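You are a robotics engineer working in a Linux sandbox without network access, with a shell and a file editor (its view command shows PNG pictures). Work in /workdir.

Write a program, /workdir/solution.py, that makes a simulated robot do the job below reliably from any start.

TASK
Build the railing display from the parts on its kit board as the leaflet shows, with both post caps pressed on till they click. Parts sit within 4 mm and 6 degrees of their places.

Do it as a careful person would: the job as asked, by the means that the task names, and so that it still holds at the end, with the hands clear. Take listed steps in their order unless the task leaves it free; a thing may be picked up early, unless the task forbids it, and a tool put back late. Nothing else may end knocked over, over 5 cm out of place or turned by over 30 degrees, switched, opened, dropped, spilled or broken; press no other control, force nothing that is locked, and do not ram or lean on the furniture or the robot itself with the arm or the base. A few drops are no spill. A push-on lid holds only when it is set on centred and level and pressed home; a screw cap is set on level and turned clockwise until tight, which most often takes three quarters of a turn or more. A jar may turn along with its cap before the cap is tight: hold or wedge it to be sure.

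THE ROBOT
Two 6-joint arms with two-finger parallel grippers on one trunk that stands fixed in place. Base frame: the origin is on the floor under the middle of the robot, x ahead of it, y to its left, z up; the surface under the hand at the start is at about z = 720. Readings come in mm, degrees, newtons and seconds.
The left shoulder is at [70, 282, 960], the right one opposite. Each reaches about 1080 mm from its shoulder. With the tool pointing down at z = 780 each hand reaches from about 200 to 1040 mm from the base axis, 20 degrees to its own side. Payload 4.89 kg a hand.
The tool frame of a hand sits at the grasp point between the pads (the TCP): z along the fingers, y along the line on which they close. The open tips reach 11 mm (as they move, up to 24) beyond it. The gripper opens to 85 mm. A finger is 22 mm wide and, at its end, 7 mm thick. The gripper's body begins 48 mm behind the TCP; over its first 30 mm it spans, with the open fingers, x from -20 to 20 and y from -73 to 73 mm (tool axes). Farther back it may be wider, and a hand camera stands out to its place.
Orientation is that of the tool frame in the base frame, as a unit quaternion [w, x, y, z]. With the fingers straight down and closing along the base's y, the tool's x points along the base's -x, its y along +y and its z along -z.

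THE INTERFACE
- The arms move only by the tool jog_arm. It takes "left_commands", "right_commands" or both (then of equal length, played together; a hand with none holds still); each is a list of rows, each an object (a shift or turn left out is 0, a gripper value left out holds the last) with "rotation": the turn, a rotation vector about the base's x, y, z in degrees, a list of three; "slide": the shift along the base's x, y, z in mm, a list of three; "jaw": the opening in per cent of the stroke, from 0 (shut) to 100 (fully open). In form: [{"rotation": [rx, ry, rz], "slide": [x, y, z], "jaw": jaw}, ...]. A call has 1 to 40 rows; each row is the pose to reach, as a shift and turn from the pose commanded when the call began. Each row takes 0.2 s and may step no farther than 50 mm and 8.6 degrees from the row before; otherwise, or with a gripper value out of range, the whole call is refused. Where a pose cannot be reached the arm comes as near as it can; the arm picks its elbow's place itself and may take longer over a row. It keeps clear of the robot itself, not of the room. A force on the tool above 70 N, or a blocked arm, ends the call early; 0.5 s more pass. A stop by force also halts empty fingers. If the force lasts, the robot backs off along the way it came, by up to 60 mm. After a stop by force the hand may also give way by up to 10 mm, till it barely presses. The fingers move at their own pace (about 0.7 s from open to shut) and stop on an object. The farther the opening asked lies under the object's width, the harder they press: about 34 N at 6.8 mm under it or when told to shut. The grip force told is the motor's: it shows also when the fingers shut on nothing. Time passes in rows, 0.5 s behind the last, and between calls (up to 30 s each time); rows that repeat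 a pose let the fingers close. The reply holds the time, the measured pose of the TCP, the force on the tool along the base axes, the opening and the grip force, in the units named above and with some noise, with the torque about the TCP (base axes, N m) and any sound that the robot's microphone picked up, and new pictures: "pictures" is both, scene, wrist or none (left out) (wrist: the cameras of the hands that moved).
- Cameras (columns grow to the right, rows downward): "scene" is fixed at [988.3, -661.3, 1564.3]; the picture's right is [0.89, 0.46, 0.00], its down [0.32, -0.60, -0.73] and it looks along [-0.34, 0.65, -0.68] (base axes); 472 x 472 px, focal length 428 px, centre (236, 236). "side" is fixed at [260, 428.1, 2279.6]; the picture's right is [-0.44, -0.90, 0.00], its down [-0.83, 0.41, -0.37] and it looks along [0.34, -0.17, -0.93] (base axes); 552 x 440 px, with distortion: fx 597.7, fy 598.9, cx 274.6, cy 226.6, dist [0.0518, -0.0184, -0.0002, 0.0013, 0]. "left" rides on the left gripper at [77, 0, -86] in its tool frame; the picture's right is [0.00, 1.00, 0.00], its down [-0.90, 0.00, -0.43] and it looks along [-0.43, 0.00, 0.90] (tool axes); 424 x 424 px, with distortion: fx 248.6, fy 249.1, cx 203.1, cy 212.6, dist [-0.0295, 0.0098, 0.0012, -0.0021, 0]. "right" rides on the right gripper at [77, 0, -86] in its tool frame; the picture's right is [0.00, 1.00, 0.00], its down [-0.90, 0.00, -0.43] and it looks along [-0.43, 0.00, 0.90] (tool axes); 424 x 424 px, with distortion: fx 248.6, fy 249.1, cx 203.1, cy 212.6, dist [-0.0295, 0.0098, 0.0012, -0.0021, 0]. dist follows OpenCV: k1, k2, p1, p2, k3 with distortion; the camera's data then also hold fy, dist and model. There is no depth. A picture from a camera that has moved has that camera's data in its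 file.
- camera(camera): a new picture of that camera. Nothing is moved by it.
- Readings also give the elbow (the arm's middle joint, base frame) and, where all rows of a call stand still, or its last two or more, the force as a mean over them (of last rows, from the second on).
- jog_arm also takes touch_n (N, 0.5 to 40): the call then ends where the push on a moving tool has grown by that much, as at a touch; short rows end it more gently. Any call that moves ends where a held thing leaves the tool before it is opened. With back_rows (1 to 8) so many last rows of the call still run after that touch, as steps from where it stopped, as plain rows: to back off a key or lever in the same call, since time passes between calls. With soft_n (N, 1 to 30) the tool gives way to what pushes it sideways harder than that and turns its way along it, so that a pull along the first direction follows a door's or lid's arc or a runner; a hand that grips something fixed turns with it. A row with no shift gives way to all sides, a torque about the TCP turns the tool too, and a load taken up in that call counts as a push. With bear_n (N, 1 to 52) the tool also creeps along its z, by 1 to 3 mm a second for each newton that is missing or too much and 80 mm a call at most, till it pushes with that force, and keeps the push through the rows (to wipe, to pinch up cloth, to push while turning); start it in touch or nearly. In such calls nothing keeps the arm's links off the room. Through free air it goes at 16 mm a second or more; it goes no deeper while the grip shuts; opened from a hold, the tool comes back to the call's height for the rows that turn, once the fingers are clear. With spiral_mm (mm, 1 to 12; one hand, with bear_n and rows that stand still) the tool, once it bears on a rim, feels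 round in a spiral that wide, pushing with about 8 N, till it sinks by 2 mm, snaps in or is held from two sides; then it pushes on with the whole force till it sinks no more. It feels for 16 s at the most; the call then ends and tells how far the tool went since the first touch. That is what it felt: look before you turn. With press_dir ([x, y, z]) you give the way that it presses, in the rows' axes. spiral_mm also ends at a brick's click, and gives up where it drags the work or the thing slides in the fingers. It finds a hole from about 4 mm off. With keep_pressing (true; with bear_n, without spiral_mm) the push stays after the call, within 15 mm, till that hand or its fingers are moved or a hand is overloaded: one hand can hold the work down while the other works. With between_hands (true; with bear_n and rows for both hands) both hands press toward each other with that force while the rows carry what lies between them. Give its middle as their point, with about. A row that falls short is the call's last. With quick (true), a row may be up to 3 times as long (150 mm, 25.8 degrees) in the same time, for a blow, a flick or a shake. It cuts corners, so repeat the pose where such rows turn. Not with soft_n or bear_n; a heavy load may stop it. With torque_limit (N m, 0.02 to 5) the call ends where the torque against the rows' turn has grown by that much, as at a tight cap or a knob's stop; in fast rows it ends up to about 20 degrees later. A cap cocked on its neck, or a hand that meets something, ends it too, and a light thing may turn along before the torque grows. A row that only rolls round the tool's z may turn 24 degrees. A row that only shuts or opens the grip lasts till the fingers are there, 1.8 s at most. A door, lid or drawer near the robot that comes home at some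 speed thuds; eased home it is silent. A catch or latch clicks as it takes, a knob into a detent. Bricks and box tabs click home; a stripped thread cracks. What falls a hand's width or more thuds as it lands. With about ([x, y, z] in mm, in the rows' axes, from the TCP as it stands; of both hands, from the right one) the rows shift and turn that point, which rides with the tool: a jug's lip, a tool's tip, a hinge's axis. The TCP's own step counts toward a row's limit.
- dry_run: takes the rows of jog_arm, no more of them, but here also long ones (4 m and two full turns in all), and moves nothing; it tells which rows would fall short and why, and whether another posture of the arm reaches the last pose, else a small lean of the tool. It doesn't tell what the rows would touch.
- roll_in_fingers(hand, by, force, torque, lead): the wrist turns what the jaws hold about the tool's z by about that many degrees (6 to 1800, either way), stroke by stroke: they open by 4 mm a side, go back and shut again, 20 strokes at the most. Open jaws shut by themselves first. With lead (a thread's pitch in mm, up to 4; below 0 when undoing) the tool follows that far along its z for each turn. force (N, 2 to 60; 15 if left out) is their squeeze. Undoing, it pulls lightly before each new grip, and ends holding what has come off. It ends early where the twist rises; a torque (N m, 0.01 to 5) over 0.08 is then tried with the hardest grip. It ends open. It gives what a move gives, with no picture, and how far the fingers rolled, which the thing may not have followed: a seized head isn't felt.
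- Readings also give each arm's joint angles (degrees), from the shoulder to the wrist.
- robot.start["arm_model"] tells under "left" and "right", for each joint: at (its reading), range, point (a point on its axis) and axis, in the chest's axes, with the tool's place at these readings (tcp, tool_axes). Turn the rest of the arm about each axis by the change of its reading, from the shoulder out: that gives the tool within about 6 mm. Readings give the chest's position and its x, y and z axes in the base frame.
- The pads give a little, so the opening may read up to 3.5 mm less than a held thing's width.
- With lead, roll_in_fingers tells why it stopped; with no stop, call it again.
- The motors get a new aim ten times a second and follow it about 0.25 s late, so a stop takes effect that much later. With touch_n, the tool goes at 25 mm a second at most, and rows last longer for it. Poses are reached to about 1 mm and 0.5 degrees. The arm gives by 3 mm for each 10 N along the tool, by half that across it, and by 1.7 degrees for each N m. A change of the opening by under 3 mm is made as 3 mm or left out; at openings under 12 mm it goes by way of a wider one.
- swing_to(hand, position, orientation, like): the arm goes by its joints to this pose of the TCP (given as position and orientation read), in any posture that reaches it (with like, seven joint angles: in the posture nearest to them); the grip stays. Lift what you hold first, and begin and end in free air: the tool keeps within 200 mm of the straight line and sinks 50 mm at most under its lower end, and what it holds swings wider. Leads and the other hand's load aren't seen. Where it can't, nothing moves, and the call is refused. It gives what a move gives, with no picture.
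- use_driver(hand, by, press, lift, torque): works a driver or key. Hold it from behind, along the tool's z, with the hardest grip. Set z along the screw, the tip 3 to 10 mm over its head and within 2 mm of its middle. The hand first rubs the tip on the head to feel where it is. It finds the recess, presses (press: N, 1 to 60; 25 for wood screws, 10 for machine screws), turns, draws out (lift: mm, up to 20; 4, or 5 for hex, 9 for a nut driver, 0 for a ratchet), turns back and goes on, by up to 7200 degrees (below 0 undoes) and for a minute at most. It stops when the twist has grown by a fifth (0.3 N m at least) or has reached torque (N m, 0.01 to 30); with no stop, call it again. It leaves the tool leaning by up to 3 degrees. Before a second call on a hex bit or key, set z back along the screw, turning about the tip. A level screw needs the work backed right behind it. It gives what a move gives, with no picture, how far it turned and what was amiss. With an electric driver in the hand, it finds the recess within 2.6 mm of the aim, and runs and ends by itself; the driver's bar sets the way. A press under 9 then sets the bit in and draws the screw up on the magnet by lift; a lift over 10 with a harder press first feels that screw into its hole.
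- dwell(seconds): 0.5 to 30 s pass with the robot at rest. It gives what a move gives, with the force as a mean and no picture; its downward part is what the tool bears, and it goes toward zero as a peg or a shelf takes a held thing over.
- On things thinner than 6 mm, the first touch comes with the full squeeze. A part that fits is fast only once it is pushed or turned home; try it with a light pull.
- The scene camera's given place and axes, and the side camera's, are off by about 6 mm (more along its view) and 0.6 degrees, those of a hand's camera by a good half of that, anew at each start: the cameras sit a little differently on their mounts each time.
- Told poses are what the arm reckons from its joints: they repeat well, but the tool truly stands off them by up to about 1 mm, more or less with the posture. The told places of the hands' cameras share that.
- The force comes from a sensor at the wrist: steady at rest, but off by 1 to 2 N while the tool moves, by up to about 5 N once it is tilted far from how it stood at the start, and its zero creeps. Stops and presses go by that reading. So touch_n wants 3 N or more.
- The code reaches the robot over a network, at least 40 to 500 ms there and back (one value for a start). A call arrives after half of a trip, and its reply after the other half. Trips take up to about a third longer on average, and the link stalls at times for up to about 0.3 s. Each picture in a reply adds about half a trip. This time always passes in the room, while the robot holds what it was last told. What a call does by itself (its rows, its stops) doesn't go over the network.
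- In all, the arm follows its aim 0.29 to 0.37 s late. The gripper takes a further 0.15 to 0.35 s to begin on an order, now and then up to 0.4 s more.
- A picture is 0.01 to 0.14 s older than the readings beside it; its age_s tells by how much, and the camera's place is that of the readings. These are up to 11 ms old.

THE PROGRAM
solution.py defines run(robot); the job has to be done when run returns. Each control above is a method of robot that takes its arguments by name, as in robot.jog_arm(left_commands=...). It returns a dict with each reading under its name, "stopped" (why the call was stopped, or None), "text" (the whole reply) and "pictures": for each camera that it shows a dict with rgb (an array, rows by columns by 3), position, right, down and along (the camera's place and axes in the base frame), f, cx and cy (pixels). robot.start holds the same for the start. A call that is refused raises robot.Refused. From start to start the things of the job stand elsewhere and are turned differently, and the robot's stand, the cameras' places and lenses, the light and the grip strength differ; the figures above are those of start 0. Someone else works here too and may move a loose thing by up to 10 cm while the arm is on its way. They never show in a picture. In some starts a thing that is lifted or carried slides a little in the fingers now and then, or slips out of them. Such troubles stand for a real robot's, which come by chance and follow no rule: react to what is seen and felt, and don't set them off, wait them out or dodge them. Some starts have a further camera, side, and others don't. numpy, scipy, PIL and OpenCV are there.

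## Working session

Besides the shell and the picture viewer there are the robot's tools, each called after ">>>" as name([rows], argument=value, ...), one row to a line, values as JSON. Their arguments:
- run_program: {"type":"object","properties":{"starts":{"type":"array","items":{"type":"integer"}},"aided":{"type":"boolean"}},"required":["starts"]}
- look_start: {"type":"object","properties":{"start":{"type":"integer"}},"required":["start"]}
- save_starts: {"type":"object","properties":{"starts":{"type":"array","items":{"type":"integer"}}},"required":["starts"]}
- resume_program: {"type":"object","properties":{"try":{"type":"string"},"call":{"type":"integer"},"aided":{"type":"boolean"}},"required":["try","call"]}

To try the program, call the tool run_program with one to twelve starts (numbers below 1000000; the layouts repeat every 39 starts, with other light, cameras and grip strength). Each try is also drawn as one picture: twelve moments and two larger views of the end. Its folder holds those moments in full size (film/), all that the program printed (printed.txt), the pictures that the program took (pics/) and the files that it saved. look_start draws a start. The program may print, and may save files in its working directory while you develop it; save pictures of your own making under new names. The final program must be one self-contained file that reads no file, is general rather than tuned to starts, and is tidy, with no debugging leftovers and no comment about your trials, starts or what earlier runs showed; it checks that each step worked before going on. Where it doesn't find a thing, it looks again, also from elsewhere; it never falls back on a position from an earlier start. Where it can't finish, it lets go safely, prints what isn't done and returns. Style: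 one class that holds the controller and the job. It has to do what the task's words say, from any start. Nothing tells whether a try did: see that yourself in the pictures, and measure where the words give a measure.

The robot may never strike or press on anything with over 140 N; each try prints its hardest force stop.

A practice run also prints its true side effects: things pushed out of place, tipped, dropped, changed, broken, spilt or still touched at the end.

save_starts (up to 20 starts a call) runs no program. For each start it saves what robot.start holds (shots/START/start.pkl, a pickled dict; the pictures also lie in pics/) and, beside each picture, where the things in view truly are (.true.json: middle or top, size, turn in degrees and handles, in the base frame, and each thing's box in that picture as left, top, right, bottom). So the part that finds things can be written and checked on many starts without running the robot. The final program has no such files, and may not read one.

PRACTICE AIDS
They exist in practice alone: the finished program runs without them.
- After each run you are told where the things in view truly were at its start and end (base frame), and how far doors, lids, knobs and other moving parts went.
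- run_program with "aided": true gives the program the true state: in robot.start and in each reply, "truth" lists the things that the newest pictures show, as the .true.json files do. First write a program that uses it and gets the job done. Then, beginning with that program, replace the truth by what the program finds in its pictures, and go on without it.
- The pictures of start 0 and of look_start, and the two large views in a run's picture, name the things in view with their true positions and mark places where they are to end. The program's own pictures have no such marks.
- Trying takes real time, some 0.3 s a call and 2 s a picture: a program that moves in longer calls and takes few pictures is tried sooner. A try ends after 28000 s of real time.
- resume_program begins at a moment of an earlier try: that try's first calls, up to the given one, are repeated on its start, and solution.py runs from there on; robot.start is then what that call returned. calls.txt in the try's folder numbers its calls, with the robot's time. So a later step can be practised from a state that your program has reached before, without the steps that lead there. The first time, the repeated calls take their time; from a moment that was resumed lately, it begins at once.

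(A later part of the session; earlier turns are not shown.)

```bash
cd /workdir && sed -n 1750,2142p solution.py
```

```text
        if costs.min() == np.inf:
            return None
        choice = step and cheapest(costs + self.step_costs(step, self.scenery(*things)))
        return choice or cheapest(costs + [self.stage_values(thing).staged for thing in things])

    def is_handy(self, thing):
        """Whether a part lies clear of the display to be, and can still be taken when its turn comes."""
        if not thing.handy:
            around = np.concatenate([self.scenery(*self.loose()), self.to_come(self.due(thing.shape))])
            thing.handy = (gaps(placed(thing.pose, thing.shape.solids), self.to_come()).min() > 12
                           and self.can_take(thing, around))
        return thing.handy

    def stranded(self):
        """The parts that no hand could take, even with all other loose ones out of the way."""
        return [thing for thing in self.loose() if thing.shape is not LEAFLET
                and not self.is_handy(thing) and not self.can_take(thing, self.scenery(*self.loose()))]

    def next_pick(self, step):
        """What to take next: a part that must be moved early, the step's part, or one that hems that in."""
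        place = placed(seat(step, self.site), step.shape.solids)
        wanted = ([thing for thing in self.loose(step.shape) if gaps(solids_of([thing]), place).min() < 3]
                  or self.loose(step.shape))
        rest = [thing for thing in self.loose() if thing.shape is not step.shape and thing.shape is not LEAFLET]
        for things, aim in [([thing], None) for thing in rest if not self.is_handy(thing)] + [(wanted, step)]:
            choice = self.choose_pick(things, aim)
            if choice:
                return choice
        for thing in rest:
            if thing.moves < 2 and any(self.can_take(part, self.scenery(part, thing)) for part in wanted):
                choice = gaps(solids_of([thing]), solids_of(wanted), 90).min() < 90 and self.choose_pick([thing])
                if choice:
                    return choice
        return None

    def rate_grip(self, hand, ways, flips=False):
        """How well the load can be taken along the ways as it is held."""
        thing, frame = self.load[hand], inverse(self.grip[hand])
        grasp = Record(frames=frame[None], contacts=frame[None, :3, 3], spreads=np.array([9.0]))
        return grasp_costs(hand, thing.shape, grasp, ways, self.scenery(thing), flips, HELD_SLACK)

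    def can_carry(self, hand, way, slack=0.0):
        thing = self.load[hand]
        return way_costs(hand, thing.shape, inverse(self.grip[hand])[None], way, self.scenery(thing), slack)[0] < np.inf

    # ------------------------------------------------------------------------ handling

    def pick(self, thing, hand, grasp):
        """Takes a part, after a last look at it, and lifts it."""
        narrow, wide = jaw_widths(thing.shape, grasp)
        back = pose((0, 0, -BACK_OFF))
        self.park(OTHER[hand])
        self.set_jaw(hand, wide)
        self.travel(hand, thing.pose @ grasp @ back)
        self.review([self.view(hand)], thing)
        if self.lost:
            raise Setback(f"the {self.lost[0].shape.name} is no longer where it was")
        tool = thing.pose @ grasp
        self.slide(hand, tool @ pose((0, 0, -BACK_OFF + 15)))
        if self.slide(hand, tool, 5, touch_n=6):
            if norm(twist_between(self.tool(hand), tool)[:3]) > 3:
                self.slide(hand, tool @ back)
                self.forget(thing)
                raise Setback(f"the fingers met something on their way to the {thing.shape.name}")
            grasp = grasp @ pose((0, 0, -3))
            self.slide(hand, thing.pose @ grasp)
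        self.set_jaw(hand, 0)
        if not -4.5 < self.opening(hand) - narrow < 3:
            self.set_jaw(hand, wide)
            self.slide(hand, tool @ back)
            self.forget(thing)
            raise Setback(f"the fingers missed the {thing.shape.name}")
        self.load[hand], self.grip[hand], thing.holder, thing.tries = thing, inverse(grasp), hand, 0
        self.lift(hand)
        self.measure_grip(hand, [self.view(hand)])

    def lift(self, hand):
        """Lifts the load free; near the table's edge it is drawn inward as it rises, where there is room."""
        thing, around = self.load[hand], self.scenery(self.load[hand])
        spot = apply(inverse(self.site), middle_of(thing))[:2]
        inward = self.site[:3, :2] @ np.clip(np.clip(spot, TABLE_LOW + 110, TABLE_HIGH - 110) - spot, -50, 50)
        slant = pose(np.outer((0, 0.2, 0.5, 1), inward + 45 * UP)) @ thing.pose
        free = gaps(placed(slant[1:], thing.shape.solids), around).min() > 5 and self.can_carry(hand, slant)
        thing.way_out = way_out(thing, around)
        self.carry(hand, (slant if free else thing.way_out)[-1], 10)

    def carry(self, hand, frame, step=20, **options):
        """Moves the load straight to a pose."""
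        path = straight(self.load[hand].pose, frame, step)
        return self.play(hand, path @ inverse(self.grip[hand]), **options)

    def release(self, hand):
        """Opens the fingers just clear of the load and draws them back."""
        thing = self.load[hand]
        self.load[hand] = thing.holder = None
        self.set_jaw(hand, jaw_widths(thing.shape, inverse(self.grip[hand]))[1])
        self.slide(hand, self.tool(hand) @ pose((0, 0, -BACK_OFF)), 12)

    def relabel(self, hand, twin):
        """Swaps the load's axes for an equal set, so that it has to go to the way's poses themselves."""
        self.grip[hand] = self.grip[hand] @ inverse(twin)
        self.load[hand].pose = self.tool(hand) @ self.grip[hand]

    def set_down(self, hand):
        """Puts the load where it is best taken from later; failing that, anywhere, back where it was, or askew."""
        thing = self.load[hand]
        self.park(OTHER[hand])
        places = self.stage_values(thing)
        level = [*map(lifted, places.frames), thing.way_out]
        askew = [lifted(as_it_hangs(thing, frame)) for frame in places.frames]
        for ways, totals in ((level, np.r_[np.minimum(places.values, 100), 200]), (askew, np.zeros(len(askew)))):
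            ratings = [self.rate_grip(hand, [pose(rise * UP) @ way for rise in (0, 5, 10)]) for way in ways]
            totals += [rating.costs[0] + 4 * rating.way[0] + self.setbacks * self.random.random() for rating in ratings]
            if np.isfinite(totals).any():
                break
        else:
            raise Setback(f"there is no place to set the {thing.shape.name} down")
        frame, above = ways[totals.argmin()]
        self.relabel(hand, ratings[totals.argmin()].twin[0])
        self.travel(hand, above @ inverse(self.grip[hand]))
        self.measure_grip(hand, [self.view(hand)])
        if misfit(thing, above) > FAR_OFF:
            raise Setback(f"the {thing.shape.name} isn't held as was thought")
        self.aim(hand, above)
        self.carry(hand, pose(-6 * UP) @ frame, 2, touch_n=4)
        if thing.pose[2, 3] - frame[2, 3] > 15 + 4 * self.setbacks:
            self.carry(hand, above)
            raise Setback(f"the {thing.shape.name} met something as it was set down")
        self.release(hand)
        thing.pose, thing.handy, thing.moves = frame, True, thing.moves + 1
        if ways is askew:
            self.forget(thing)
        self.review([self.view(hand)], thing)
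        if thing.moves > 3:
            raise Setback(f"the {thing.shape.name} keeps needing another grasp")

    def aim(self, hand, frame):
        """Corrects the load's pose till the readings show it there."""
        for _ in range(3):
            error = twist_between(self.load[hand].pose, frame)
            if norm(error[:2]) < 0.3 and abs(error[2]) < 1 and norm(error[3:]) < 0.15:
                break
            self.carry(hand, frame, 5)

    def lower(self, hand, step, end):
        """Lowers the load by touch, feeling round where it catches; tells how far above the end it stays."""
        axis, near = end[:3, 2], 2.5 if step.shape is BALUSTER else SEATED

        def height():
            return (self.load[hand].pose[:3, 3] - end[:3, 3]) @ axis

        for feel in (True, True, True, False):
            depths, length = [1.8], height() + 1.5
            while depths[-1] < length:
                depths.append(min(depths[-1] + (4.5 if 12 < depths[-1] < length - 10 else 1.8), length))
            self.play(hand, pose(-np.outer(depths, axis)) @ self.tool(hand), touch_n=step.push, soft_n=3)
            if feel and height() > near:
                self.jog(hand, [{}] * 3, bear_n=step.push, spiral_mm=3, press_dir=(-axis).tolist())
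            if height() < SEATED:
                break
        return height()

    def watch(self, hand, way):
        """Brings the other hand to where its camera sees the load meet its place; tells if it got there."""
        model = self.load[hand].shape
        tools = way @ inverse(self.grip[hand])
        tools = np.concatenate([tools, tools[:1] @ pose((0, 0, -BACK_OFF))])
        moving = (placed(tools, self.gripper(hand)), link_solids(hand, solve_arm(hand, tools)[0]),
                  placed(way, model.solids))
        swept = padded(np.concatenate([solids.reshape(-1, 16) for solids in moving]), ARM_GAP)
        points = np.concatenate([corners(model, way[1], 0), corners(model, way[0], 0.5)])
        own_ray = points.mean(0) - apply(tools[1], CAMERA_PLACE)
        return self.look_at(OTHER[hand], points, 130 + 0.6 * model.size.max(), [own_ray, -own_ray], swept)

    def insert(self, hand, step, way):
        """Takes the load along its way into its place, and back out again if it doesn't go in."""
        thing, higher = self.load[hand], [*way, np.add(way[-1], (0, SAG, 0))]
        if self.can_carry(hand, way_poses(step, self.site, higher), HELD_SLACK):
            way = higher
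        self.travel(hand, way_poses(step, self.site, way)[-1] @ inverse(self.grip[hand]))
        cameras = HANDS if self.watch(hand, way_poses(step, self.site, way)) else [hand]
        passed, self.clicked = [], False
        try:
            for stop in range(len(way) - 1, 0, -1):
                if passed and self.carry(hand, way_poses(step, self.site, way)[stop], 4.5, touch_n=14):
                    raise Setback("it met something on its way in")
                self.measure_grip(hand, [self.view(camera) for camera in cameras])
                frames = way_poses(step, self.site, way)
                if misfit(thing, frames[stop]) > FAR_OFF or not self.can_carry(hand, frames[:stop + 1], 2.0):
                    raise Setback("it has shifted in the fingers")
                self.aim(hand, frames[stop])
                passed.append(self.tool(hand))
            left = self.lower(hand, step, frames[0])
            if left > SEATED + self.setbacks:
                if step.inside and self.setbacks and abs(left - step.inside.shape.size[2]) < 4:
                    step.inside.thing.seated, step.inside.thing = False, None
                raise Setback(f"it stuck {left:.1f} mm above its place")
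        except Setback:
            for tool in passed[::-1] if self.load[hand] else []:
                self.slide(hand, tool, 6)
            raise
        if step.shape is CAP:
            self.bear_down(hand, 24)
        self.release(hand)
        thing.pose = seat(step, self.site)
        if step.shape is CAP and not self.clicked:
            self.press(hand, thing)
        self.inspect(step, thing, [self.view(camera) for camera in cameras])

    def bear_down(self, hand, force, shift=np.zeros(3)):
        """Pushes straight down with a force, and keeps the push up through a shift."""
        shares = np.linspace(0, 1, 8 + int(norm(shift) / 6))
        self.jog(hand, [{"slide": (share * shift).tolist()} for share in shares], bear_n=force, press_dir=[0, 0, -1])

    def fingertip_plan(self, hand, thing, shift=np.zeros(3)):
        """The cost and the pose of the best way to put the shut fingers on a part and move on by a shift."""
        low, high = bounds(solids_of([thing], "shade"))
        tops = np.c_[(low + high)[:, :2] / 2, high[:, 2]][high[:, 2] > high[:, 2].max() - 2]
        tools, fingers = np.concatenate([fingertip_poses(top) for top in tops]), gripper_solids(0, 0)
        costs = (angle_between(tools[:, :3, 2], -UP) + np.abs(solve_arm(hand, tools)[0] - self.joints(hand)).max(1) / 2
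                 + 50 * (clearance(hand, tools, fingers, self.other_arm(hand), CLOSE_MARGINS) < 0))
        for offset in (0 * UP, HOVER * UP, shift):
            room = solve_arm(hand, pose(offset) @ tools)[1]
            spare = clearance(hand, pose(offset) @ tools, fingers, self.scenery(thing), CLOSE_MARGINS)
            costs += np.where(np.minimum(room, spare) > 0, 20 / (1 + np.abs(room)), np.inf)
        return costs.min(), tools[costs.argmin()]

    def touch_down(self, hand, tool):
        """Lowers the shut fingers till they touch."""
        self.set_jaw(hand, 0)
        self.travel(hand, pose(HOVER * UP) @ tool)
        self.slide(hand, pose(-4 * UP) @ tool, 2.5, touch_n=5)

    def lift_off(self, hand):
        above = pose(HOVER * UP) @ self.tool(hand)
        for _ in range(2):      # the first move only takes the strain off the arm
            self.slide(hand, above, 8)

    def press(self, hand, cap):
        """Presses on the middle of a cap with shut fingers till it clicks."""
        cost, tool = self.fingertip_plan(hand, cap)
        if cost == np.inf:
            raise Setback("the fingers can't get at its top")
        self.touch_down(hand, tool)
        for force in (40, 52, 52):
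            self.bear_down(hand, force)
            if self.clicked:
                break
        self.lift_off(hand)
        self.set_jaw(hand, STROKE)

    def drag(self, thing):
        """Slides a part that no hand can take to where one can, with the shut fingers on its top, if there is a way."""
        around, onward, plans = self.scenery(thing), self.stage_values(thing).onward, []
        for shift in slides(thing, self.site, around):
            moved = make_thing(thing.shape, pose(shift) @ thing.pose)
            ease = np.min(onward + [self.pick_costs(moved, hand, around).costs for hand in HANDS])
            for hand in HANDS if ease < np.inf else ():
                cost, tool = self.fingertip_plan(hand, thing, shift)
                plans.append((cost + 100 * ease + norm(shift) / 4 + 20 * self.random.random(), hand, tool, shift))
        cost, hand, tool, shift = min(plans, key=lambda plan: plan[0], default=[np.inf] * 4)
        if cost < np.inf:
            self.park(OTHER[hand])
            self.touch_down(hand, tool)
            self.bear_down(hand, 6, shift)
            self.lift_off(hand)
            thing.pose = pose(shift) @ thing.pose
            self.forget(thing)
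            raise Setback(f"the {thing.shape.name} had to be slid out from where it lay")

    def inspect(self, step, thing, views):
        """Counts a step as done if the pictures show its part in its place; looks from elsewhere if they don't."""
        goal = seat(step, self.site)
        for hand in (*HANDS, None):
            raised = pose(np.outer((0, 8, 16, 24), UP)) @ goal
            thing.pose = best_fit(views, step.shape, raised, self.others(thing), AS_SEEN, FINE).pose
            self.measure(views, thing, free_pose(thing, AS_SEEN))
            shown = merit(thing) > TRUSTED and thing.seen > 20
            if not hand or shown and misfit(thing, goal) < IN_PLACE:
                break
            self.set_jaw(hand, STROKE)
            views += filter(None, [self.look_at(hand, corners(step.shape, goal), 220, bearings(views))])
        if step.shape is CAP and self.clicked:
            thing.pose = goal
        elif not shown:
            self.forget(thing)
            raise Setback("it isn't to be seen in its place")
        elif misfit(thing, goal) > IN_PLACE:
            raise Setback("it sits askew")
        elif step.shape is CAP and not self.setbacks:
            raise Setback("it didn't click")
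        elif step.shape is CAP:
            self.doubts.append("a cap sits on its post, but was not heard to click")
        thing.seated, step.thing = True, thing

    # ------------------------------------------------------------------------ the whole job

    def advance(self, step):
        """Moves one part: into the step's place, or to where it waits for a better grasp or a later step."""
        if not self.busy_hand():
            if self.setbacks in (3, 6):
                self.search_table()
            if self.lost or self.lacks(step.shape):
                self.find_missing()
                for thing in self.loose(step.shape):
                    if step.shape is not CAP and misfit(thing, seat(step, self.site)) < IN_PLACE:
                        thing.seated, step.thing = True, thing
                        return
            if not self.loose(step.shape):
                self.setbacks += SETBACKS // 2
                raise Setback("it is nowhere to be seen")
            for thing in self.stranded() if self.setbacks < SETBACKS // 2 else ():
                self.drag(thing)
            choice = self.next_pick(step)
            if not choice:
                thing = self.random.choice(self.loose(step.shape))
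                self.drag(thing)
                self.forget(thing)
                raise Setback("no hand can take it where it seems to lie")
            self.pick(*choice)
        hand = self.busy_hand()
        thing = self.load[hand]
        rating = thing.shape is step.shape and thing.tries < 3 and self.rate_grip(hand, self.ways(step), True)
        if rating and rating.costs[0] < np.inf:
            thing.tries += 1
            self.relabel(hand, rating.twin[0])
            self.insert(hand, step, step.ways[rating.way[0]])
        else:
            self.set_down(hand)

    def build(self):
        """Takes the steps in their order, till all are done or one has failed too often."""
        self.take_stock()
        for _ in range(ROUNDS):
            step = self.due()
            if not step or self.setbacks >= SETBACKS:
                break
            try:
                self.advance(step)
            except Setback as trouble:
                print(f"{step.shape.name}: {trouble}; trying again")
                self.setbacks += 1
            if step.thing:
                self.setbacks = 0

    def check_display(self):
        """A last look at the whole display, for parts that have left their places since they were put in."""
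        done = [step for step in self.steps if step.thing]
        points = apply(self.site, ring(20, POST_Y, 150))
        views = []
        for hand in HANDS:
            self.park(OTHER[hand])
            views += filter(None, [self.look_at(hand, points, 400, bearings(views))])
        for step in done:
            check = best_fit(views, step.shape, [step.thing.pose], self.others(step.thing), AS_SEEN, FINE)
            if check.seen > 50 and (check.support < 0.35 or misfit(check, self.site @ step.goal) > 1.5 * IN_PLACE):
                self.doubts.append(f"a {step.shape.name} no longer shows in its place")

    def let_go(self):
        """Sets down what a hand still holds; where there is no free place, on what is below it."""
        for _ in range(3):
            with suppress(Setback):
                if self.busy_hand():
                    self.set_down(self.busy_hand())
        hand = self.busy_hand()
        if hand:
            depth = self.load[hand].pose[2, 3] - TABLE_Z + self.load[hand].shape.size.max()
            self.slide(hand, pose(-depth * UP) @ self.tool(hand), 5, touch_n=5)
            self.release(hand)

    def clear_hands(self):
        for hand in HANDS:
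            self.park(hand)

    def run(self):
        """Does the job, clears the hands away and tells what isn't done."""
        for stage in (self.build, self.let_go, self.check_display, self.clear_hands):
            try:
                stage()
            except Exception as trouble:
                print(f"{stage.__name__} was broken off: {trouble}")
            if not self.base:
                break
        left = Counter(step.shape.name for step in self.steps if not step.thing)
        undone = [f"{count} x {name} not put in" for name, count in left.items()] + self.doubts
        if undone:
            print("Not done: " + "; ".join(undone))
        else:
            print("The railing display is built and both caps have clicked.")


def run(robot):
    RailingBuilder(robot).run()
```

>>> run_program(starts=[160,161,162,163,164,165,166,167,168,169,170,171])

```text
start 160: the program ran to its end; ended at 998 s after 514 calls; force stops 0; side effects: none; picture: runs/038_start160/film.png
truly, at the start (base frame, mm): white trim collar middle [808.0, 583.0, 740.0], turned -94.0 degrees; bracketed post sleeve middle [926.0, 1.0, 841.0], turned -153.0 degrees; white trim collar middle [919.0, 807.0, 736.0], turned 177.0 degrees; bracketed post sleeve middle [787.0, -283.0, 830.0], turned -116.0 degrees; white rail support middle [883.0, 680.0, 753.0], turned 174.0 degrees; white bottom rail middle [713.0, 603.0, 746.0], turned -90.0 degrees; silver guide rail middle [713.0, 283.0, 742.0], turned -90.0 degrees; black baluster middle [808.0, 7.0, 804.0], turned -90.0 degrees; black baluster middle [808.0, -40.0, 804.0], turned -90.0 degrees; black baluster middle [808.0, -87.0, 804.0], turned -90.0 degrees; black baluster middle [808.0,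 -134.0, 804.0], turned -90.0 degrees; black baluster middle [808.0, -181.0, 804.0], turned -90.0 degrees; cedar hand rail middle [718.0, -37.0, 744.0], turned -90.0 degrees; black post cap middle [931.0, 604.0, 748.0], turned -174.0 degrees; black post cap middle [949.0, 680.0, 748.0], turned 179.0 degrees; vice jaw middle [582.0, -480.0, 950.0], slid to -0.0 (shut 0.0, open 80.0)
truly, at the end (base frame, mm): white trim collar middle [862.0, 113.0, 768.0], turned 0.0 degrees; bracketed post sleeve middle [863.0, 444.0, 869.0], turned -90.0 degrees; white trim collar middle [864.0, 453.0, 768.0], turned 0.0 degrees; bracketed post sleeve middle [862.0, 121.0, 869.0], turned 90.0 degrees; white rail support middle [864.0, 283.0, 781.0], turned 160.0 degrees; white bottom rail middle [863.0, 284.0, 819.0], turned 90.0 degrees; silver guide rail middle [863.0, 284.0, 945.0], turned -90.0 degrees; black baluster middle [863.0, 377.0, 882.0], turned -60.0 degrees; black baluster middle [863.0, 331.0, 882.0], turned -60.0 degrees; black baluster middle [863.0, 284.0, 882.0], turned -75.0 degrees; black baluster middle [863.0, 237.0, 882.0], turned -60.0 degrees; black baluster middle [863.0, 190.0, 882.0], turned -45.0 degrees; cedar hand rail middle [864.0, 282.0, 957.0], turned -90.0 degrees; black post cap middle [863.0, 453.0, 986.0], turned 1.0 degrees; black post cap middle [862.0, 112.0, 986.0], turned 180.0 degrees; vice jaw middle [582.0, -480.0, 950.0], slid to -0.0 (shut 0.0, open 80.0)
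truly, parts that move: vice jaw slides from 0 (shut) to 80 (open) mm: -0 at the start, -0 to -0 on the way, -0 at the end
The railing display is built and both caps have clicked.

start 161: the program ran to its end; ended at 927 s after 496 calls; force stops 0; side effects: none; picture: runs/038_start161/film.png
truly, at the start (base frame, mm): white trim collar middle [758.0, 533.0, 740.0], turned -94.0 degrees; bracketed post sleeve middle [755.0, -322.0, 830.0], turned 135.0 degrees; white trim collar middle [757.0, 696.0, 740.0], turned 26.0 degrees; bracketed post sleeve middle [852.0, -79.0, 841.0], turned 175.0 degrees; white rail support middle [854.0, 751.0, 742.0], turned 124.0 degrees; white bottom rail middle [656.0, 589.0, 746.0], turned 89.0 degrees; silver guide rail middle [648.0, 269.0, 742.0], turned 106.0 degrees; black baluster middle [758.0, -43.0, 804.0], turned -90.0 degrees; black baluster middle [758.0, -90.0, 804.0], turned -90.0 degrees; black baluster middle [758.0, -137.0, 804.0], turned -90.0 degrees; black baluster middle [758.0, -184.0, 804.0], turned -90.0 degrees; black baluster middle [758.0, -231.0, 804.0], turned -90.0 degrees; cedar hand rail middle [668.0, -87.0, 744.0], turned -90.0 degrees; black post cap middle [859.0, 524.0, 748.0], turned 17.0 degrees; black post cap middle [884.0, 678.0, 748.0], turned 42.0 degrees; vice jaw middle [532.0, -530.0, 950.0], slid to -0.0 (shut 0.0, open 80.0)
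truly, at the end (base frame, mm): white trim collar middle [813.0, 403.0, 768.0], turned -90.0 degrees; bracketed post sleeve middle [813.0, 71.0, 869.0], turned 90.0 degrees; white trim collar middle [813.0, 62.0, 768.0], turned -90.0 degrees; bracketed post sleeve middle [813.0, 394.0, 869.0], turned -90.0 degrees; white rail support middle [814.0, 233.0, 781.0], turned 34.0 degrees; white bottom rail middle [813.0, 233.0, 819.0], turned -90.0 degrees; silver guide rail middle [813.0, 233.0, 945.0], turned -90.0 degrees; black baluster middle [814.0, 327.0, 882.0], turned -105.0 degrees; black baluster middle [813.0, 281.0, 882.0], turned -76.0 degrees; black baluster middle [813.0, 232.0, 882.0], turned -44.0 degrees; black baluster middle [812.0, 185.0, 882.0], turned -47.0 degrees; black baluster middle [813.0, 139.0, 882.0], turned -56.0 degrees; cedar hand rail middle [813.0, 232.0, 957.0], turned -90.0 degrees; black post cap middle [813.0, 403.0, 986.0], turned -90.0 degrees; black post cap middle [813.0, 62.0, 986.0], turned 0.0 degrees; vice jaw middle [532.0, -530.0, 950.0], slid to -0.0 (shut 0.0, open 80.0)
truly, parts that move: vice jaw slides from 0 (shut) to 80 (open) mm: -0 at the start, -0 to -0 on the way, -0 at the end
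The railing display is built and both caps have clicked.

start 162: the program ran to its end; ended at 1005 s after 519 calls; force stops 0; side effects: none; picture: runs/038_start162/film.png
truly, at the start (base frame, mm): white trim collar middle [758.0, 483.0, 740.0], turned -94.0 degrees; bracketed post sleeve middle [824.0, -102.0, 841.0], turned -54.0 degrees; white trim collar middle [849.0, 719.0, 735.0], turned -81.0 degrees; bracketed post sleeve middle [867.0, -351.0, 830.0], turned 175.0 degrees; white rail support middle [770.0, 711.0, 742.0], turned -39.0 degrees; white bottom rail middle [684.0, 505.0, 746.0], turned -90.0 degrees; silver guide rail middle [663.0, 183.0, 742.0], turned -90.0 degrees; black baluster middle [758.0, -93.0, 804.0], turned -90.0 degrees; black baluster middle [758.0, -140.0, 804.0], turned -90.0 degrees; black baluster middle [758.0, -187.0, 804.0], turned -90.0 degrees; black baluster middle [758.0, -234.0, 804.0], turned -90.0 degrees; black baluster middle [758.0, -281.0, 804.0], turned -90.0 degrees; cedar hand rail middle [620.0, -121.0, 739.0], turned -90.0 degrees; black post cap middle [868.0, 473.0, 748.0], turned -95.0 degrees; black post cap middle [834.0, 568.0, 748.0], turned 175.0 degrees; vice jaw middle [532.0, -580.0, 950.0], slid to -0.0 (shut 0.0, open 80.0)
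truly, at the end (base frame, mm): white trim collar middle [813.0, 13.0, 768.0], turned 1.0 degrees; bracketed post sleeve middle [813.0, 343.0, 869.0], turned -89.0 degrees; white trim collar middle [813.0, 352.0, 768.0], turned 90.0 degrees; bracketed post sleeve middle [813.0, 22.0, 869.0], turned 90.0 degrees; white rail support middle [813.0, 183.0, 781.0], turned -114.0 degrees; white bottom rail middle [814.0, 182.0, 819.0], turned 90.0 degrees; silver guide rail middle [814.0, 183.0, 945.0], turned 90.0 degrees; black baluster middle [813.0, 276.0, 882.0], turned -45.0 degrees; black baluster middle [813.0, 229.0, 882.0], turned -30.0 degrees; black baluster middle [814.0, 182.0, 882.0], turned -45.0 degrees; black baluster middle [814.0, 135.0, 882.0], turned -45.0 degrees; black baluster middle [813.0, 88.0, 882.0], turned -45.0 degrees; cedar hand rail middle [814.0, 183.0, 957.0], turned 90.0 degrees; black post cap middle [813.0, 352.0, 986.0], turned 1.0 degrees; black post cap middle [813.0, 13.0, 986.0], turned 90.0 degrees; vice jaw middle [532.0, -580.0, 950.0], slid to -0.0 (shut 0.0, open 80.0)
truly, parts that move: vice jaw slides from 0 (shut) to 80 (open) mm: -0 at the start, -0 to -0 on the way, -0 at the end
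cap: the cap slipped out of the fingers; trying again
The railing display is built and both caps have clicked.

start 163: the program ran to its end; ended at 1150 s after 580 calls; force stops 0; side effects: none; picture: runs/038_start163/film.png
truly, at the start (base frame, mm): white trim collar middle [758.0, 483.0, 740.0], turned -94.0 degrees; bracketed post sleeve middle [859.0, -146.0, 841.0], turned 72.0 degrees; white trim collar middle [756.0, 633.0, 740.0], turned -3.0 degrees; bracketed post sleeve middle [885.0, -377.0, 828.0], turned 12.0 degrees; white rail support middle [909.0, 703.0, 742.0], turned -23.0 degrees; white bottom rail middle [663.0, 503.0, 746.0], turned -90.0 degrees; silver guide rail middle [644.0, 160.0, 742.0], turned -72.0 degrees; black baluster middle [758.0, -93.0, 804.0], turned -90.0 degrees; black baluster middle [758.0, -140.0, 804.0], turned -90.0 degrees; black baluster middle [758.0, -187.0, 804.0], turned -90.0 degrees; black baluster middle [758.0, -234.0, 804.0], turned -90.0 degrees; black baluster middle [758.0, -281.0, 804.0], turned -90.0 degrees; cedar hand rail middle [658.0, -216.0, 744.0], turned -102.0 degrees; black post cap middle [868.0, 473.0, 748.0], turned -95.0 degrees; black post cap middle [868.0, 568.0, 748.0], turned -85.0 degrees; railing display base middle [813.0, 183.0, 800.0], turned -90.0 degrees
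truly, at the end (base frame, mm): white trim collar middle [813.0, 13.0, 768.0], turned 0.0 degrees; bracketed post sleeve middle [813.0, 344.0, 869.0], turned -90.0 degrees; white trim collar middle [813.0, 352.0, 768.0], turned -90.0 degrees; bracketed post sleeve middle [813.0, 21.0, 869.0], turned 91.0 degrees; white rail support middle [813.0, 183.0, 781.0], turned -113.0 degrees; white bottom rail middle [813.0, 182.0, 819.0], turned 90.0 degrees; silver guide rail middle [813.0, 181.0, 945.0], turned -90.0 degrees; black baluster middle [814.0, 275.0, 882.0], turned -109.0 degrees; black baluster middle [814.0, 229.0, 882.0], turned -72.0 degrees; black baluster middle [813.0, 182.0, 882.0], turned -60.0 degrees; black baluster middle [813.0, 135.0, 882.0], turned -75.0 degrees; black baluster middle [814.0, 88.0, 882.0], turned -78.0 degrees; cedar hand rail middle [813.0, 183.0, 957.0], turned -90.0 degrees; black post cap middle [813.0, 353.0, 986.0], turned 0.0 degrees; black post cap middle [813.0, 12.0, 986.0], turned -90.0 degrees; vice jaw middle [532.0, -580.0, 950.0], slid to -0.0 (shut 0.0, open 80.0)
truly, parts that move: vice jaw slides from 0 (shut) to 80 (open) mm: -0 at the start, -0 to -0 on the way, -0 at the end
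sleeve: the sleeve slipped out of the fingers; trying again
sleeve: the sleeve slipped out of the fingers; trying again
baluster: the baluster slipped out of the fingers; trying again
The railing display is built and both caps have clicked.

start 164: the program ran to its end; ended at 1339 s after 601 calls; force stops 0; side effects: none; picture: runs/038_start164/film.png
truly, at the start (base frame, mm): white trim collar middle [808.0, 483.0, 740.0], turned -94.0 degrees; bracketed post sleeve middle [926.0, -190.0, 841.0], turned -54.0 degrees; white trim collar middle [791.0, 691.0, 738.0], turned 7.0 degrees; bracketed post sleeve middle [1040.0, -342.0, 752.0], turned -83.0 degrees; white rail support middle [927.0, 674.0, 753.0], turned 100.0 degrees; white bottom rail middle [713.0, 503.0, 746.0], turned -90.0 degrees; silver guide rail middle [710.0, 107.0, 742.0], turned -105.0 degrees; black baluster middle [808.0, -93.0, 804.0], turned -90.0 degrees; black baluster middle [808.0, -140.0, 804.0], turned -90.0 degrees; black baluster middle [808.0, -187.0, 804.0], turned -90.0 degrees; black baluster middle [808.0, -234.0, 804.0], turned -90.0 degrees; black baluster middle [808.0, -281.0, 804.0], turned -90.0 degrees; cedar hand rail middle [703.0, -207.0, 744.0], turned -87.0 degrees; black post cap middle [892.0, 456.0, 748.0], turned 176.0 degrees; black post cap middle [918.0, 568.0, 748.0], turned -85.0 degrees; railing display base middle [863.0, 183.0, 800.0], turned -90.0 degrees
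truly, at the end (base frame, mm): white trim collar middle [862.0, 13.0, 768.0], turned -90.0 degrees; bracketed post sleeve middle [863.0, 343.0, 869.0], turned -90.0 degrees; white trim collar middle [863.0, 353.0, 768.0], turned -90.0 degrees; bracketed post sleeve middle [862.0, 22.0, 869.0], turned 90.0 degrees; white rail support middle [864.0, 183.0, 781.0], turned 70.0 degrees; white bottom rail middle [863.0, 182.0, 819.0], turned -90.0 degrees; silver guide rail middle [863.0, 182.0, 945.0], turned -90.0 degrees; black baluster middle [864.0, 277.0, 882.0], turned -75.0 degrees; black baluster middle [863.0, 230.0, 882.0], turned -72.0 degrees; black baluster middle [862.0, 183.0, 882.0], turned -45.0 degrees; black baluster middle [863.0, 136.0, 882.0], turned -60.0 degrees; black baluster middle [862.0, 89.0, 882.0], turned -60.0 degrees; cedar hand rail middle [863.0, 182.0, 957.0], turned -91.0 degrees; black post cap middle [862.0, 13.0, 986.0], turned 90.0 degrees; black post cap middle [863.0, 352.0, 986.0], turned -89.0 degrees; vice jaw middle [582.0, -580.0, 950.0], slid to -0.0 (shut 0.0, open 80.0)
truly, parts that move: vice jaw slides from 0 (shut) to 80 (open) mm: -0 at the start, -0 to -0 on the way, -0 at the end
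sleeve: the sleeve slipped out of the fingers; trying again
bottom rail: the fingers met something on their way to the bottom rail; trying again
baluster: the baluster slipped out of the fingers; trying again
cap: the cap slipped out of the fingers; trying again
cap: the cap had to be slid out from where it lay; trying again
The railing display is built and both caps have clicked.

start 165: the program ran to its end; ended at 1103 s after 496 calls; force stops 0; side effects: none; picture: runs/038_start165/film.png
truly, at the start (base frame, mm): white trim collar middle [738.0, 460.0, 740.0], turned -180.0 degrees; bracketed post sleeve middle [897.0, -356.0, 830.0], turned 103.0 degrees; white trim collar middle [758.0, 598.0, 740.0], turned -86.0 degrees; bracketed post sleeve middle [893.0, -156.0, 841.0], turned 146.0 degrees; white rail support middle [787.0, 713.0, 742.0], turned -116.0 degrees; white bottom rail middle [635.0, 498.0, 746.0], turned 81.0 degrees; silver guide rail middle [660.0, 165.0, 742.0], turned 110.0 degrees; black baluster middle [758.0, -93.0, 804.0], turned -90.0 degrees; black baluster middle [758.0, -140.0, 804.0], turned -90.0 degrees; black baluster middle [758.0, -187.0, 804.0], turned -90.0 degrees; black baluster middle [758.0, -234.0, 804.0], turned -90.0 degrees; black baluster middle [758.0, -281.0, 804.0], turned -90.0 degrees; cedar hand rail middle [637.0, -169.0, 744.0], turned 94.0 degrees; black post cap middle [896.0, 465.0, 748.0], turned 91.0 degrees; black post cap middle [868.0, 677.0, 748.0], turned -148.0 degrees; vice jaw middle [532.0, -580.0, 950.0], slid to -0.0 (shut 0.0, open 80.0)
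truly, at the end (base frame, mm): white trim collar middle [812.0, 13.0, 768.0], turned -90.0 degrees; bracketed post sleeve middle [813.0, 22.0, 869.0], turned 91.0 degrees; white trim collar middle [813.0, 353.0, 768.0], turned -180.0 degrees; bracketed post sleeve middle [814.0, 343.0, 869.0], turned -90.0 degrees; white rail support middle [814.0, 183.0, 781.0], turned 139.0 degrees; white bottom rail middle [814.0, 182.0, 819.0], turned 90.0 degrees; silver guide rail middle [814.0, 182.0, 945.0], turned 90.0 degrees; black baluster middle [814.0, 276.0, 882.0], turned -49.0 degrees; black baluster middle [814.0, 229.0, 882.0], turned -15.0 degrees; black baluster middle [814.0, 182.0, 882.0], turned -45.0 degrees; black baluster middle [814.0, 135.0, 882.0], turned -60.0 degrees; black baluster middle [814.0, 88.0, 882.0], turned -45.0 degrees; cedar hand rail middle [814.0, 183.0, 957.0], turned 90.0 degrees; black post cap middle [814.0, 352.0, 986.0], turned 90.0 degrees; black post cap middle [813.0, 13.0, 986.0], turned -179.0 degrees; vice jaw middle [532.0, -580.0, 950.0], slid to -0.0 (shut 0.0, open 80.0)
truly, parts that move: vice jaw slides from 0 (shut) to 80 (open) mm: -0 at the start, -0 to -0 on the way, -0 at the end
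The railing display is built and both caps have clicked.

start 166: the program ran to its end; ended at 1137 s after 532 calls; force stops 0; side effects: none; picture: runs/038_start166/film.png
truly, at the start (base frame, mm): white trim collar middle [799.0, 492.0, 740.0], turned -45.0 degrees; bracketed post sleeve middle [919.0, -140.0, 841.0], turned -14.0 degrees; white trim collar middle [787.0, 628.0, 740.0], turned -51.0 degrees; bracketed post sleeve middle [1083.0, -267.0, 757.0], turned 16.0 degrees; white rail support middle [948.0, 637.0, 753.0], turned 151.0 degrees; white bottom rail middle [693.0, 481.0, 746.0], turned -95.0 degrees; silver guide rail middle [713.0, 183.0, 742.0], turned -90.0 degrees; black baluster middle [808.0, -93.0, 804.0], turned -90.0 degrees; black baluster middle [808.0, -140.0, 804.0], turned -90.0 degrees; black baluster middle [808.0, -187.0, 804.0], turned -90.0 degrees; black baluster middle [808.0, -234.0, 804.0], turned -90.0 degrees; black baluster middle [808.0, -281.0, 804.0], turned -90.0 degrees; cedar hand rail middle [722.0, -166.0, 744.0], turned -92.0 degrees; black post cap middle [873.0, 736.0, 737.0], turned 17.0 degrees; black post cap middle [925.0, 529.0, 748.0], turned -10.0 degrees; railing display base middle [863.0, 183.0, 800.0], turned -90.0 degrees
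truly, at the end (base frame, mm): white trim collar middle [864.0, 353.0, 768.0], turned -90.0 degrees; bracketed post sleeve middle [863.0, 344.0, 869.0], turned -90.0 degrees; white trim collar middle [863.0, 13.0, 768.0], turned -90.0 degrees; bracketed post sleeve middle [864.0, 22.0, 869.0], turned 90.0 degrees; white rail support middle [864.0, 182.0, 781.0], turned 135.0 degrees; white bottom rail middle [864.0, 183.0, 819.0], turned -90.0 degrees; silver guide rail middle [864.0, 184.0, 945.0], turned 90.0 degrees; black baluster middle [864.0, 278.0, 882.0], turned -90.0 degrees; black baluster middle [864.0, 230.0, 882.0], turned -30.0 degrees; black baluster middle [864.0, 184.0, 882.0], turned -45.0 degrees; black baluster middle [864.0, 137.0, 882.0], turned -45.0 degrees; black baluster middle [865.0, 90.0, 882.0], turned -45.0 degrees; cedar hand rail middle [864.0, 183.0, 957.0], turned -90.0 degrees; black post cap middle [864.0, 13.0, 986.0], turned -91.0 degrees; black post cap middle [863.0, 353.0, 986.0], turned 1.0 degrees; vice jaw middle [582.0, -580.0, 950.0], slid to -0.0 (shut 0.0, open 80.0)
truly, parts that move: vice jaw slides from 0 (shut) to 80 (open) mm: -0 at the start, -0 to -0 on the way, -0 at the end
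cap: the cap is no longer where it was; trying again
The railing display is built and both caps have clicked.

start 167: the program ran to its end; ended at 936 s after 497 calls; force stops 0; side effects: none; picture: runs/038_start167/film.png
truly, at the start (base frame, mm): white trim collar middle [758.0, 483.0, 740.0], turned -94.0 degrees; bracketed post sleeve middle [897.0, -107.0, 841.0], turned -76.0 degrees; white trim collar middle [741.0, 622.0, 740.0], turned 60.0 degrees; bracketed post sleeve middle [840.0, -295.0, 841.0], turned 69.0 degrees; white rail support middle [832.0, 713.0, 732.0], turned 174.0 degrees; white bottom rail middle [663.0, 503.0, 746.0], turned -90.0 degrees; silver guide rail middle [646.0, 200.0, 742.0], turned 92.0 degrees; black baluster middle [758.0, -93.0, 804.0], turned -90.0 degrees; black baluster middle [758.0, -140.0, 804.0], turned -90.0 degrees; black baluster middle [758.0, -187.0, 804.0], turned -90.0 degrees; black baluster middle [758.0, -234.0, 804.0], turned -90.0 degrees; black baluster middle [758.0, -281.0, 804.0], turned -90.0 degrees; cedar hand rail middle [668.0, -137.0, 744.0], turned -90.0 degrees; black post cap middle [868.0, 473.0, 748.0], turned -95.0 degrees; black post cap middle [850.0, 562.0, 748.0], turned 17.0 degrees; railing display base middle [813.0, 183.0, 800.0], turned -90.0 degrees
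truly, at the end (base frame, mm): white trim collar middle [813.0, 353.0, 768.0], turned -1.0 degrees; bracketed post sleeve middle [813.0, 344.0, 869.0], turned -90.0 degrees; white trim collar middle [813.0, 13.0, 768.0], turned -90.0 degrees; bracketed post sleeve middle [814.0, 22.0, 869.0], turned 90.0 degrees; white rail support middle [814.0, 183.0, 781.0], turned -134.0 degrees; white bottom rail middle [814.0, 183.0, 819.0], turned 90.0 degrees; silver guide rail middle [814.0, 183.0, 945.0], turned -90.0 degrees; black baluster middle [814.0, 277.0, 882.0], turned -75.0 degrees; black baluster middle [813.0, 230.0, 882.0], turned -45.0 degrees; black baluster middle [814.0, 183.0, 882.0], turned -60.0 degrees; black baluster middle [814.0, 136.0, 882.0], turned -60.0 degrees; black baluster middle [814.0, 88.0, 882.0], turned -45.0 degrees; cedar hand rail middle [814.0, 184.0, 957.0], turned -90.0 degrees; black post cap middle [813.0, 353.0, 986.0], turned -90.0 degrees; black post cap middle [814.0, 13.0, 986.0], turned 0.0 degrees; vice jaw middle [532.0, -580.0, 950.0], slid to -0.0 (shut 0.0, open 80.0)
truly, parts that move: vice jaw slides from 0 (shut) to 80 (open) mm: -0 at the start, -0 to -0 on the way, -0 at the end
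The railing display is built and both caps have clicked.

start 168: the program ran to its end; ended at 1039 s after 496 calls; force stops 0; side effects: none; picture: runs/038_start168/film.png
truly, at the start (base frame, mm): white trim collar middle [808.0, 583.0, 740.0], turned -94.0 degrees; bracketed post sleeve middle [765.0, -256.0, 830.0], turned -92.0 degrees; white trim collar middle [808.0, 698.0, 740.0], turned -86.0 degrees; bracketed post sleeve middle [885.0, -135.0, 841.0], turned 77.0 degrees; white rail support middle [920.0, 779.0, 753.0], turned 78.0 degrees; white bottom rail middle [706.0, 625.0, 746.0], turned -94.0 degrees; silver guide rail middle [696.0, 310.0, 742.0], turned 97.0 degrees; black baluster middle [808.0, 7.0, 804.0], turned -90.0 degrees; black baluster middle [808.0, -40.0, 804.0], turned -90.0 degrees; black baluster middle [808.0, -87.0, 804.0], turned -90.0 degrees; black baluster middle [808.0, -134.0, 804.0], turned -90.0 degrees; black baluster middle [808.0, -181.0, 804.0], turned -90.0 degrees; cedar hand rail middle [718.0, -37.0, 744.0], turned -90.0 degrees; black post cap middle [907.0, 653.0, 748.0], turned 40.0 degrees; black post cap middle [793.0, 800.0, 744.0], turned 89.0 degrees; vice jaw middle [582.0, -480.0, 950.0], slid to -0.0 (shut 0.0, open 80.0)
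truly, at the end (base frame, mm): white trim collar middle [863.0, 113.0, 768.0], turned 0.0 degrees; bracketed post sleeve middle [863.0, 443.0, 869.0], turned -90.0 degrees; white trim collar middle [863.0, 453.0, 768.0], turned -90.0 degrees; bracketed post sleeve middle [863.0, 122.0, 869.0], turned 90.0 degrees; white rail support middle [864.0, 283.0, 781.0], turned 58.0 degrees; white bottom rail middle [862.0, 283.0, 819.0], turned 90.0 degrees; silver guide rail middle [862.0, 282.0, 945.0], turned -90.0 degrees; black baluster middle [863.0, 377.0, 882.0], turned -105.0 degrees; black baluster middle [863.0, 330.0, 882.0], turned -90.0 degrees; black baluster middle [863.0, 283.0, 882.0], turned -75.0 degrees; black baluster middle [862.0, 236.0, 882.0], turned -79.0 degrees; black baluster middle [862.0, 189.0, 882.0], turned -46.0 degrees; cedar hand rail middle [862.0, 283.0, 957.0], turned -91.0 degrees; black post cap middle [863.0, 452.0, 986.0], turned -90.0 degrees; black post cap middle [863.0, 113.0, 986.0], turned 0.0 degrees; vice jaw middle [582.0, -480.0, 950.0], slid to -0.0 (shut 0.0, open 80.0)
truly, parts that move: vice jaw slides from 0 (shut) to 80 (open) mm: -0 at the start, -0 to -0 on the way, -0 at the end
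The railing display is built and both caps have clicked.

start 169: the program ran to its end; ended at 1059 s after 501 calls; force stops 0; side effects: none; picture: runs/038_start169/film.png
truly, at the start (base frame, mm): white trim collar middle [742.0, 553.0, 740.0], turned -22.0 degrees; bracketed post sleeve middle [872.0, -187.0, 841.0], turned 163.0 degrees; white trim collar middle [783.0, 652.0, 740.0], turned -91.0 degrees; bracketed post sleeve middle [854.0, -357.0, 830.0], turned 124.0 degrees; white rail support middle [829.0, 729.0, 742.0], turned -151.0 degrees; white bottom rail middle [663.0, 503.0, 746.0], turned -90.0 degrees; silver guide rail middle [619.0, 161.0, 742.0], turned -90.0 degrees; black baluster middle [758.0, -93.0, 804.0], turned -90.0 degrees; black baluster middle [758.0, -140.0, 804.0], turned -90.0 degrees; black baluster middle [758.0, -187.0, 804.0], turned -90.0 degrees; black baluster middle [758.0, -234.0, 804.0], turned -90.0 degrees; black baluster middle [758.0, -281.0, 804.0], turned -90.0 degrees; cedar hand rail middle [668.0, -137.0, 744.0], turned -90.0 degrees; black post cap middle [868.0, 473.0, 748.0], turned -95.0 degrees; black post cap middle [885.0, 596.0, 748.0], turned 64.0 degrees; railing display base middle [813.0, 183.0, 800.0], turned -90.0 degrees
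truly, at the end (base frame, mm): white trim collar middle [813.0, 13.0, 768.0], turned 90.0 degrees; bracketed post sleeve middle [813.0, 344.0, 869.0], turned -89.0 degrees; white trim collar middle [813.0, 353.0, 768.0], turned 180.0 degrees; bracketed post sleeve middle [813.0, 21.0, 869.0], turned 91.0 degrees; white rail support middle [813.0, 183.0, 781.0], turned 164.0 degrees; white bottom rail middle [813.0, 182.0, 819.0], turned 90.0 degrees; silver guide rail middle [813.0, 183.0, 945.0], turned 90.0 degrees; black baluster middle [814.0, 277.0, 882.0], turned -45.0 degrees; black baluster middle [813.0, 229.0, 882.0], turned -75.0 degrees; black baluster middle [813.0, 183.0, 882.0], turned -46.0 degrees; black baluster middle [812.0, 136.0, 882.0], turned -75.0 degrees; black baluster middle [813.0, 88.0, 882.0], turned -45.0 degrees; cedar hand rail middle [813.0, 183.0, 957.0], turned -90.0 degrees; black post cap middle [813.0, 353.0, 986.0], turned 1.0 degrees; black post cap middle [813.0, 12.0, 986.0], turned 91.0 degrees; vice jaw middle [532.0, -580.0, 950.0], slid to -0.0 (shut 0.0, open 80.0)
truly, parts that move: vice jaw slides from 0 (shut) to 80 (open) mm: -0 at the start, -0 to -0 on the way, -0 at the end
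The railing display is built and both caps have clicked.

start 170: the program ran to its end; ended at 1059 s after 558 calls; force stops 0; side effects: none; picture: runs/038_start170/film.png
truly, at the start (base frame, mm): white trim collar middle [813.0, 499.0, 740.0], turned -78.0 degrees; bracketed post sleeve middle [971.0, -169.0, 841.0], turned 28.0 degrees; white trim collar middle [843.0, 670.0, 740.0], turned 110.0 degrees; bracketed post sleeve middle [966.0, -264.0, 841.0], turned -177.0 degrees; white rail support middle [960.0, 699.0, 742.0], turned -163.0 degrees; white bottom rail middle [713.0, 503.0, 746.0], turned -90.0 degrees; silver guide rail middle [734.0, 184.0, 742.0], turned 82.0 degrees; black baluster middle [808.0, -93.0, 804.0], turned -90.0 degrees; black baluster middle [808.0, -140.0, 804.0], turned -90.0 degrees; black baluster middle [808.0, -187.0, 804.0], turned -90.0 degrees; black baluster middle [808.0, -234.0, 804.0], turned -90.0 degrees; black baluster middle [808.0, -281.0, 804.0], turned -90.0 degrees; cedar hand rail middle [718.0, -137.0, 744.0], turned -90.0 degrees; black post cap middle [926.0, 460.0, 748.0], turned -167.0 degrees; black post cap middle [918.0, 568.0, 748.0], turned -85.0 degrees; vice jaw middle [582.0, -580.0, 950.0], slid to -0.0 (shut 0.0, open 80.0)
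truly, at the end (base frame, mm): white trim collar middle [863.0, 13.0, 768.0], turned -90.0 degrees; bracketed post sleeve middle [863.0, 22.0, 869.0], turned 90.0 degrees; white trim collar middle [863.0, 353.0, 768.0], turned 90.0 degrees; bracketed post sleeve middle [863.0, 344.0, 869.0], turned -90.0 degrees; white rail support middle [864.0, 183.0, 781.0], turned 122.0 degrees; white bottom rail middle [863.0, 183.0, 819.0], turned -90.0 degrees; silver guide rail middle [863.0, 183.0, 945.0], turned 90.0 degrees; black baluster middle [863.0, 277.0, 882.0], turned -75.0 degrees; black baluster middle [863.0, 230.0, 882.0], turned -45.0 degrees; black baluster middle [863.0, 183.0, 882.0], turned -45.0 degrees; black baluster middle [863.0, 136.0, 882.0], turned -45.0 degrees; black baluster middle [863.0, 89.0, 882.0], turned -60.0 degrees; cedar hand rail middle [863.0, 183.0, 957.0], turned -91.0 degrees; black post cap middle [863.0, 13.0, 986.0], turned -90.0 degrees; black post cap middle [863.0, 353.0, 986.0], turned 90.0 degrees; vice jaw middle [582.0, -580.0, 950.0], slid to -0.0 (shut 0.0, open 80.0)
truly, parts that move: vice jaw slides from 0 (shut) to 80 (open) mm: -0 at the start, -0 to -0 on the way, -0 at the end
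collar: the collar slipped out of the fingers; trying again
baluster: the baluster slipped out of the fingers; trying again
baluster: the baluster slipped out of the fingers; trying again
The railing display is built and both caps have clicked.

start 171: the program ran to its end; ended at 1323 s after 552 calls; force stops 0; side effects: none; picture: runs/038_start171/film.png
truly, at the start (base frame, mm): white trim collar middle [808.0, 483.0, 740.0], turned -94.0 degrees; bracketed post sleeve middle [956.0, -143.0, 841.0], turned -109.0 degrees; white trim collar middle [830.0, 700.0, 737.0], turned -85.0 degrees; bracketed post sleeve middle [866.0, -223.0, 841.0], turned -94.0 degrees; white rail support middle [949.0, 717.0, 742.0], turned -52.0 degrees; white bottom rail middle [731.0, 548.0, 746.0], turned -89.0 degrees; silver guide rail middle [686.0, 226.0, 742.0], turned -85.0 degrees; black baluster middle [808.0, -93.0, 804.0], turned -90.0 degrees; black baluster middle [808.0, -140.0, 804.0], turned -90.0 degrees; black baluster middle [808.0, -187.0, 804.0], turned -90.0 degrees; black baluster middle [808.0, -234.0, 804.0], turned -90.0 degrees; black baluster middle [808.0, -281.0, 804.0], turned -90.0 degrees; cedar hand rail middle [714.0, -200.0, 744.0], turned -109.0 degrees; black post cap middle [918.0, 473.0, 748.0], turned -95.0 degrees; black post cap middle [873.0, 587.0, 748.0], turned 140.0 degrees; vice jaw middle [582.0, -580.0, 950.0], slid to -0.0 (shut 0.0, open 80.0)
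truly, at the end (base frame, mm): white trim collar middle [863.0, 13.0, 768.0], turned -180.0 degrees; bracketed post sleeve middle [862.0, 21.0, 869.0], turned 90.0 degrees; white trim collar middle [863.0, 353.0, 768.0], turned -180.0 degrees; bracketed post sleeve middle [863.0, 344.0, 869.0], turned -91.0 degrees; white rail support middle [863.0, 183.0, 781.0], turned -112.0 degrees; white bottom rail middle [862.0, 183.0, 819.0], turned 90.0 degrees; silver guide rail middle [862.0, 182.0, 945.0], turned 90.0 degrees; black baluster middle [862.0, 276.0, 882.0], turned -90.0 degrees; black baluster middle [862.0, 229.0, 882.0], turned -78.0 degrees; black baluster middle [862.0, 182.0, 882.0], turned -60.0 degrees; black baluster middle [862.0, 136.0, 882.0], turned -57.0 degrees; black baluster middle [862.0, 88.0, 882.0], turned -60.0 degrees; cedar hand rail middle [863.0, 182.0, 957.0], turned -90.0 degrees; black post cap middle [862.0, 12.0, 986.0], turned -90.0 degrees; black post cap middle [863.0, 353.0, 986.0], turned 0.0 degrees; vice jaw middle [582.0, -580.0, 950.0], slid to -0.0 (shut 0.0, open 80.0)
truly, parts that move: vice jaw slides from 0 (shut) to 80 (open) mm: -0 at the start, -0 to -0 on the way, -0 at the end
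collar: the cap is no longer where it was; trying again
hand rail: the hand rail slipped out of the fingers; trying again
The railing display is built and both caps have clicked.
```

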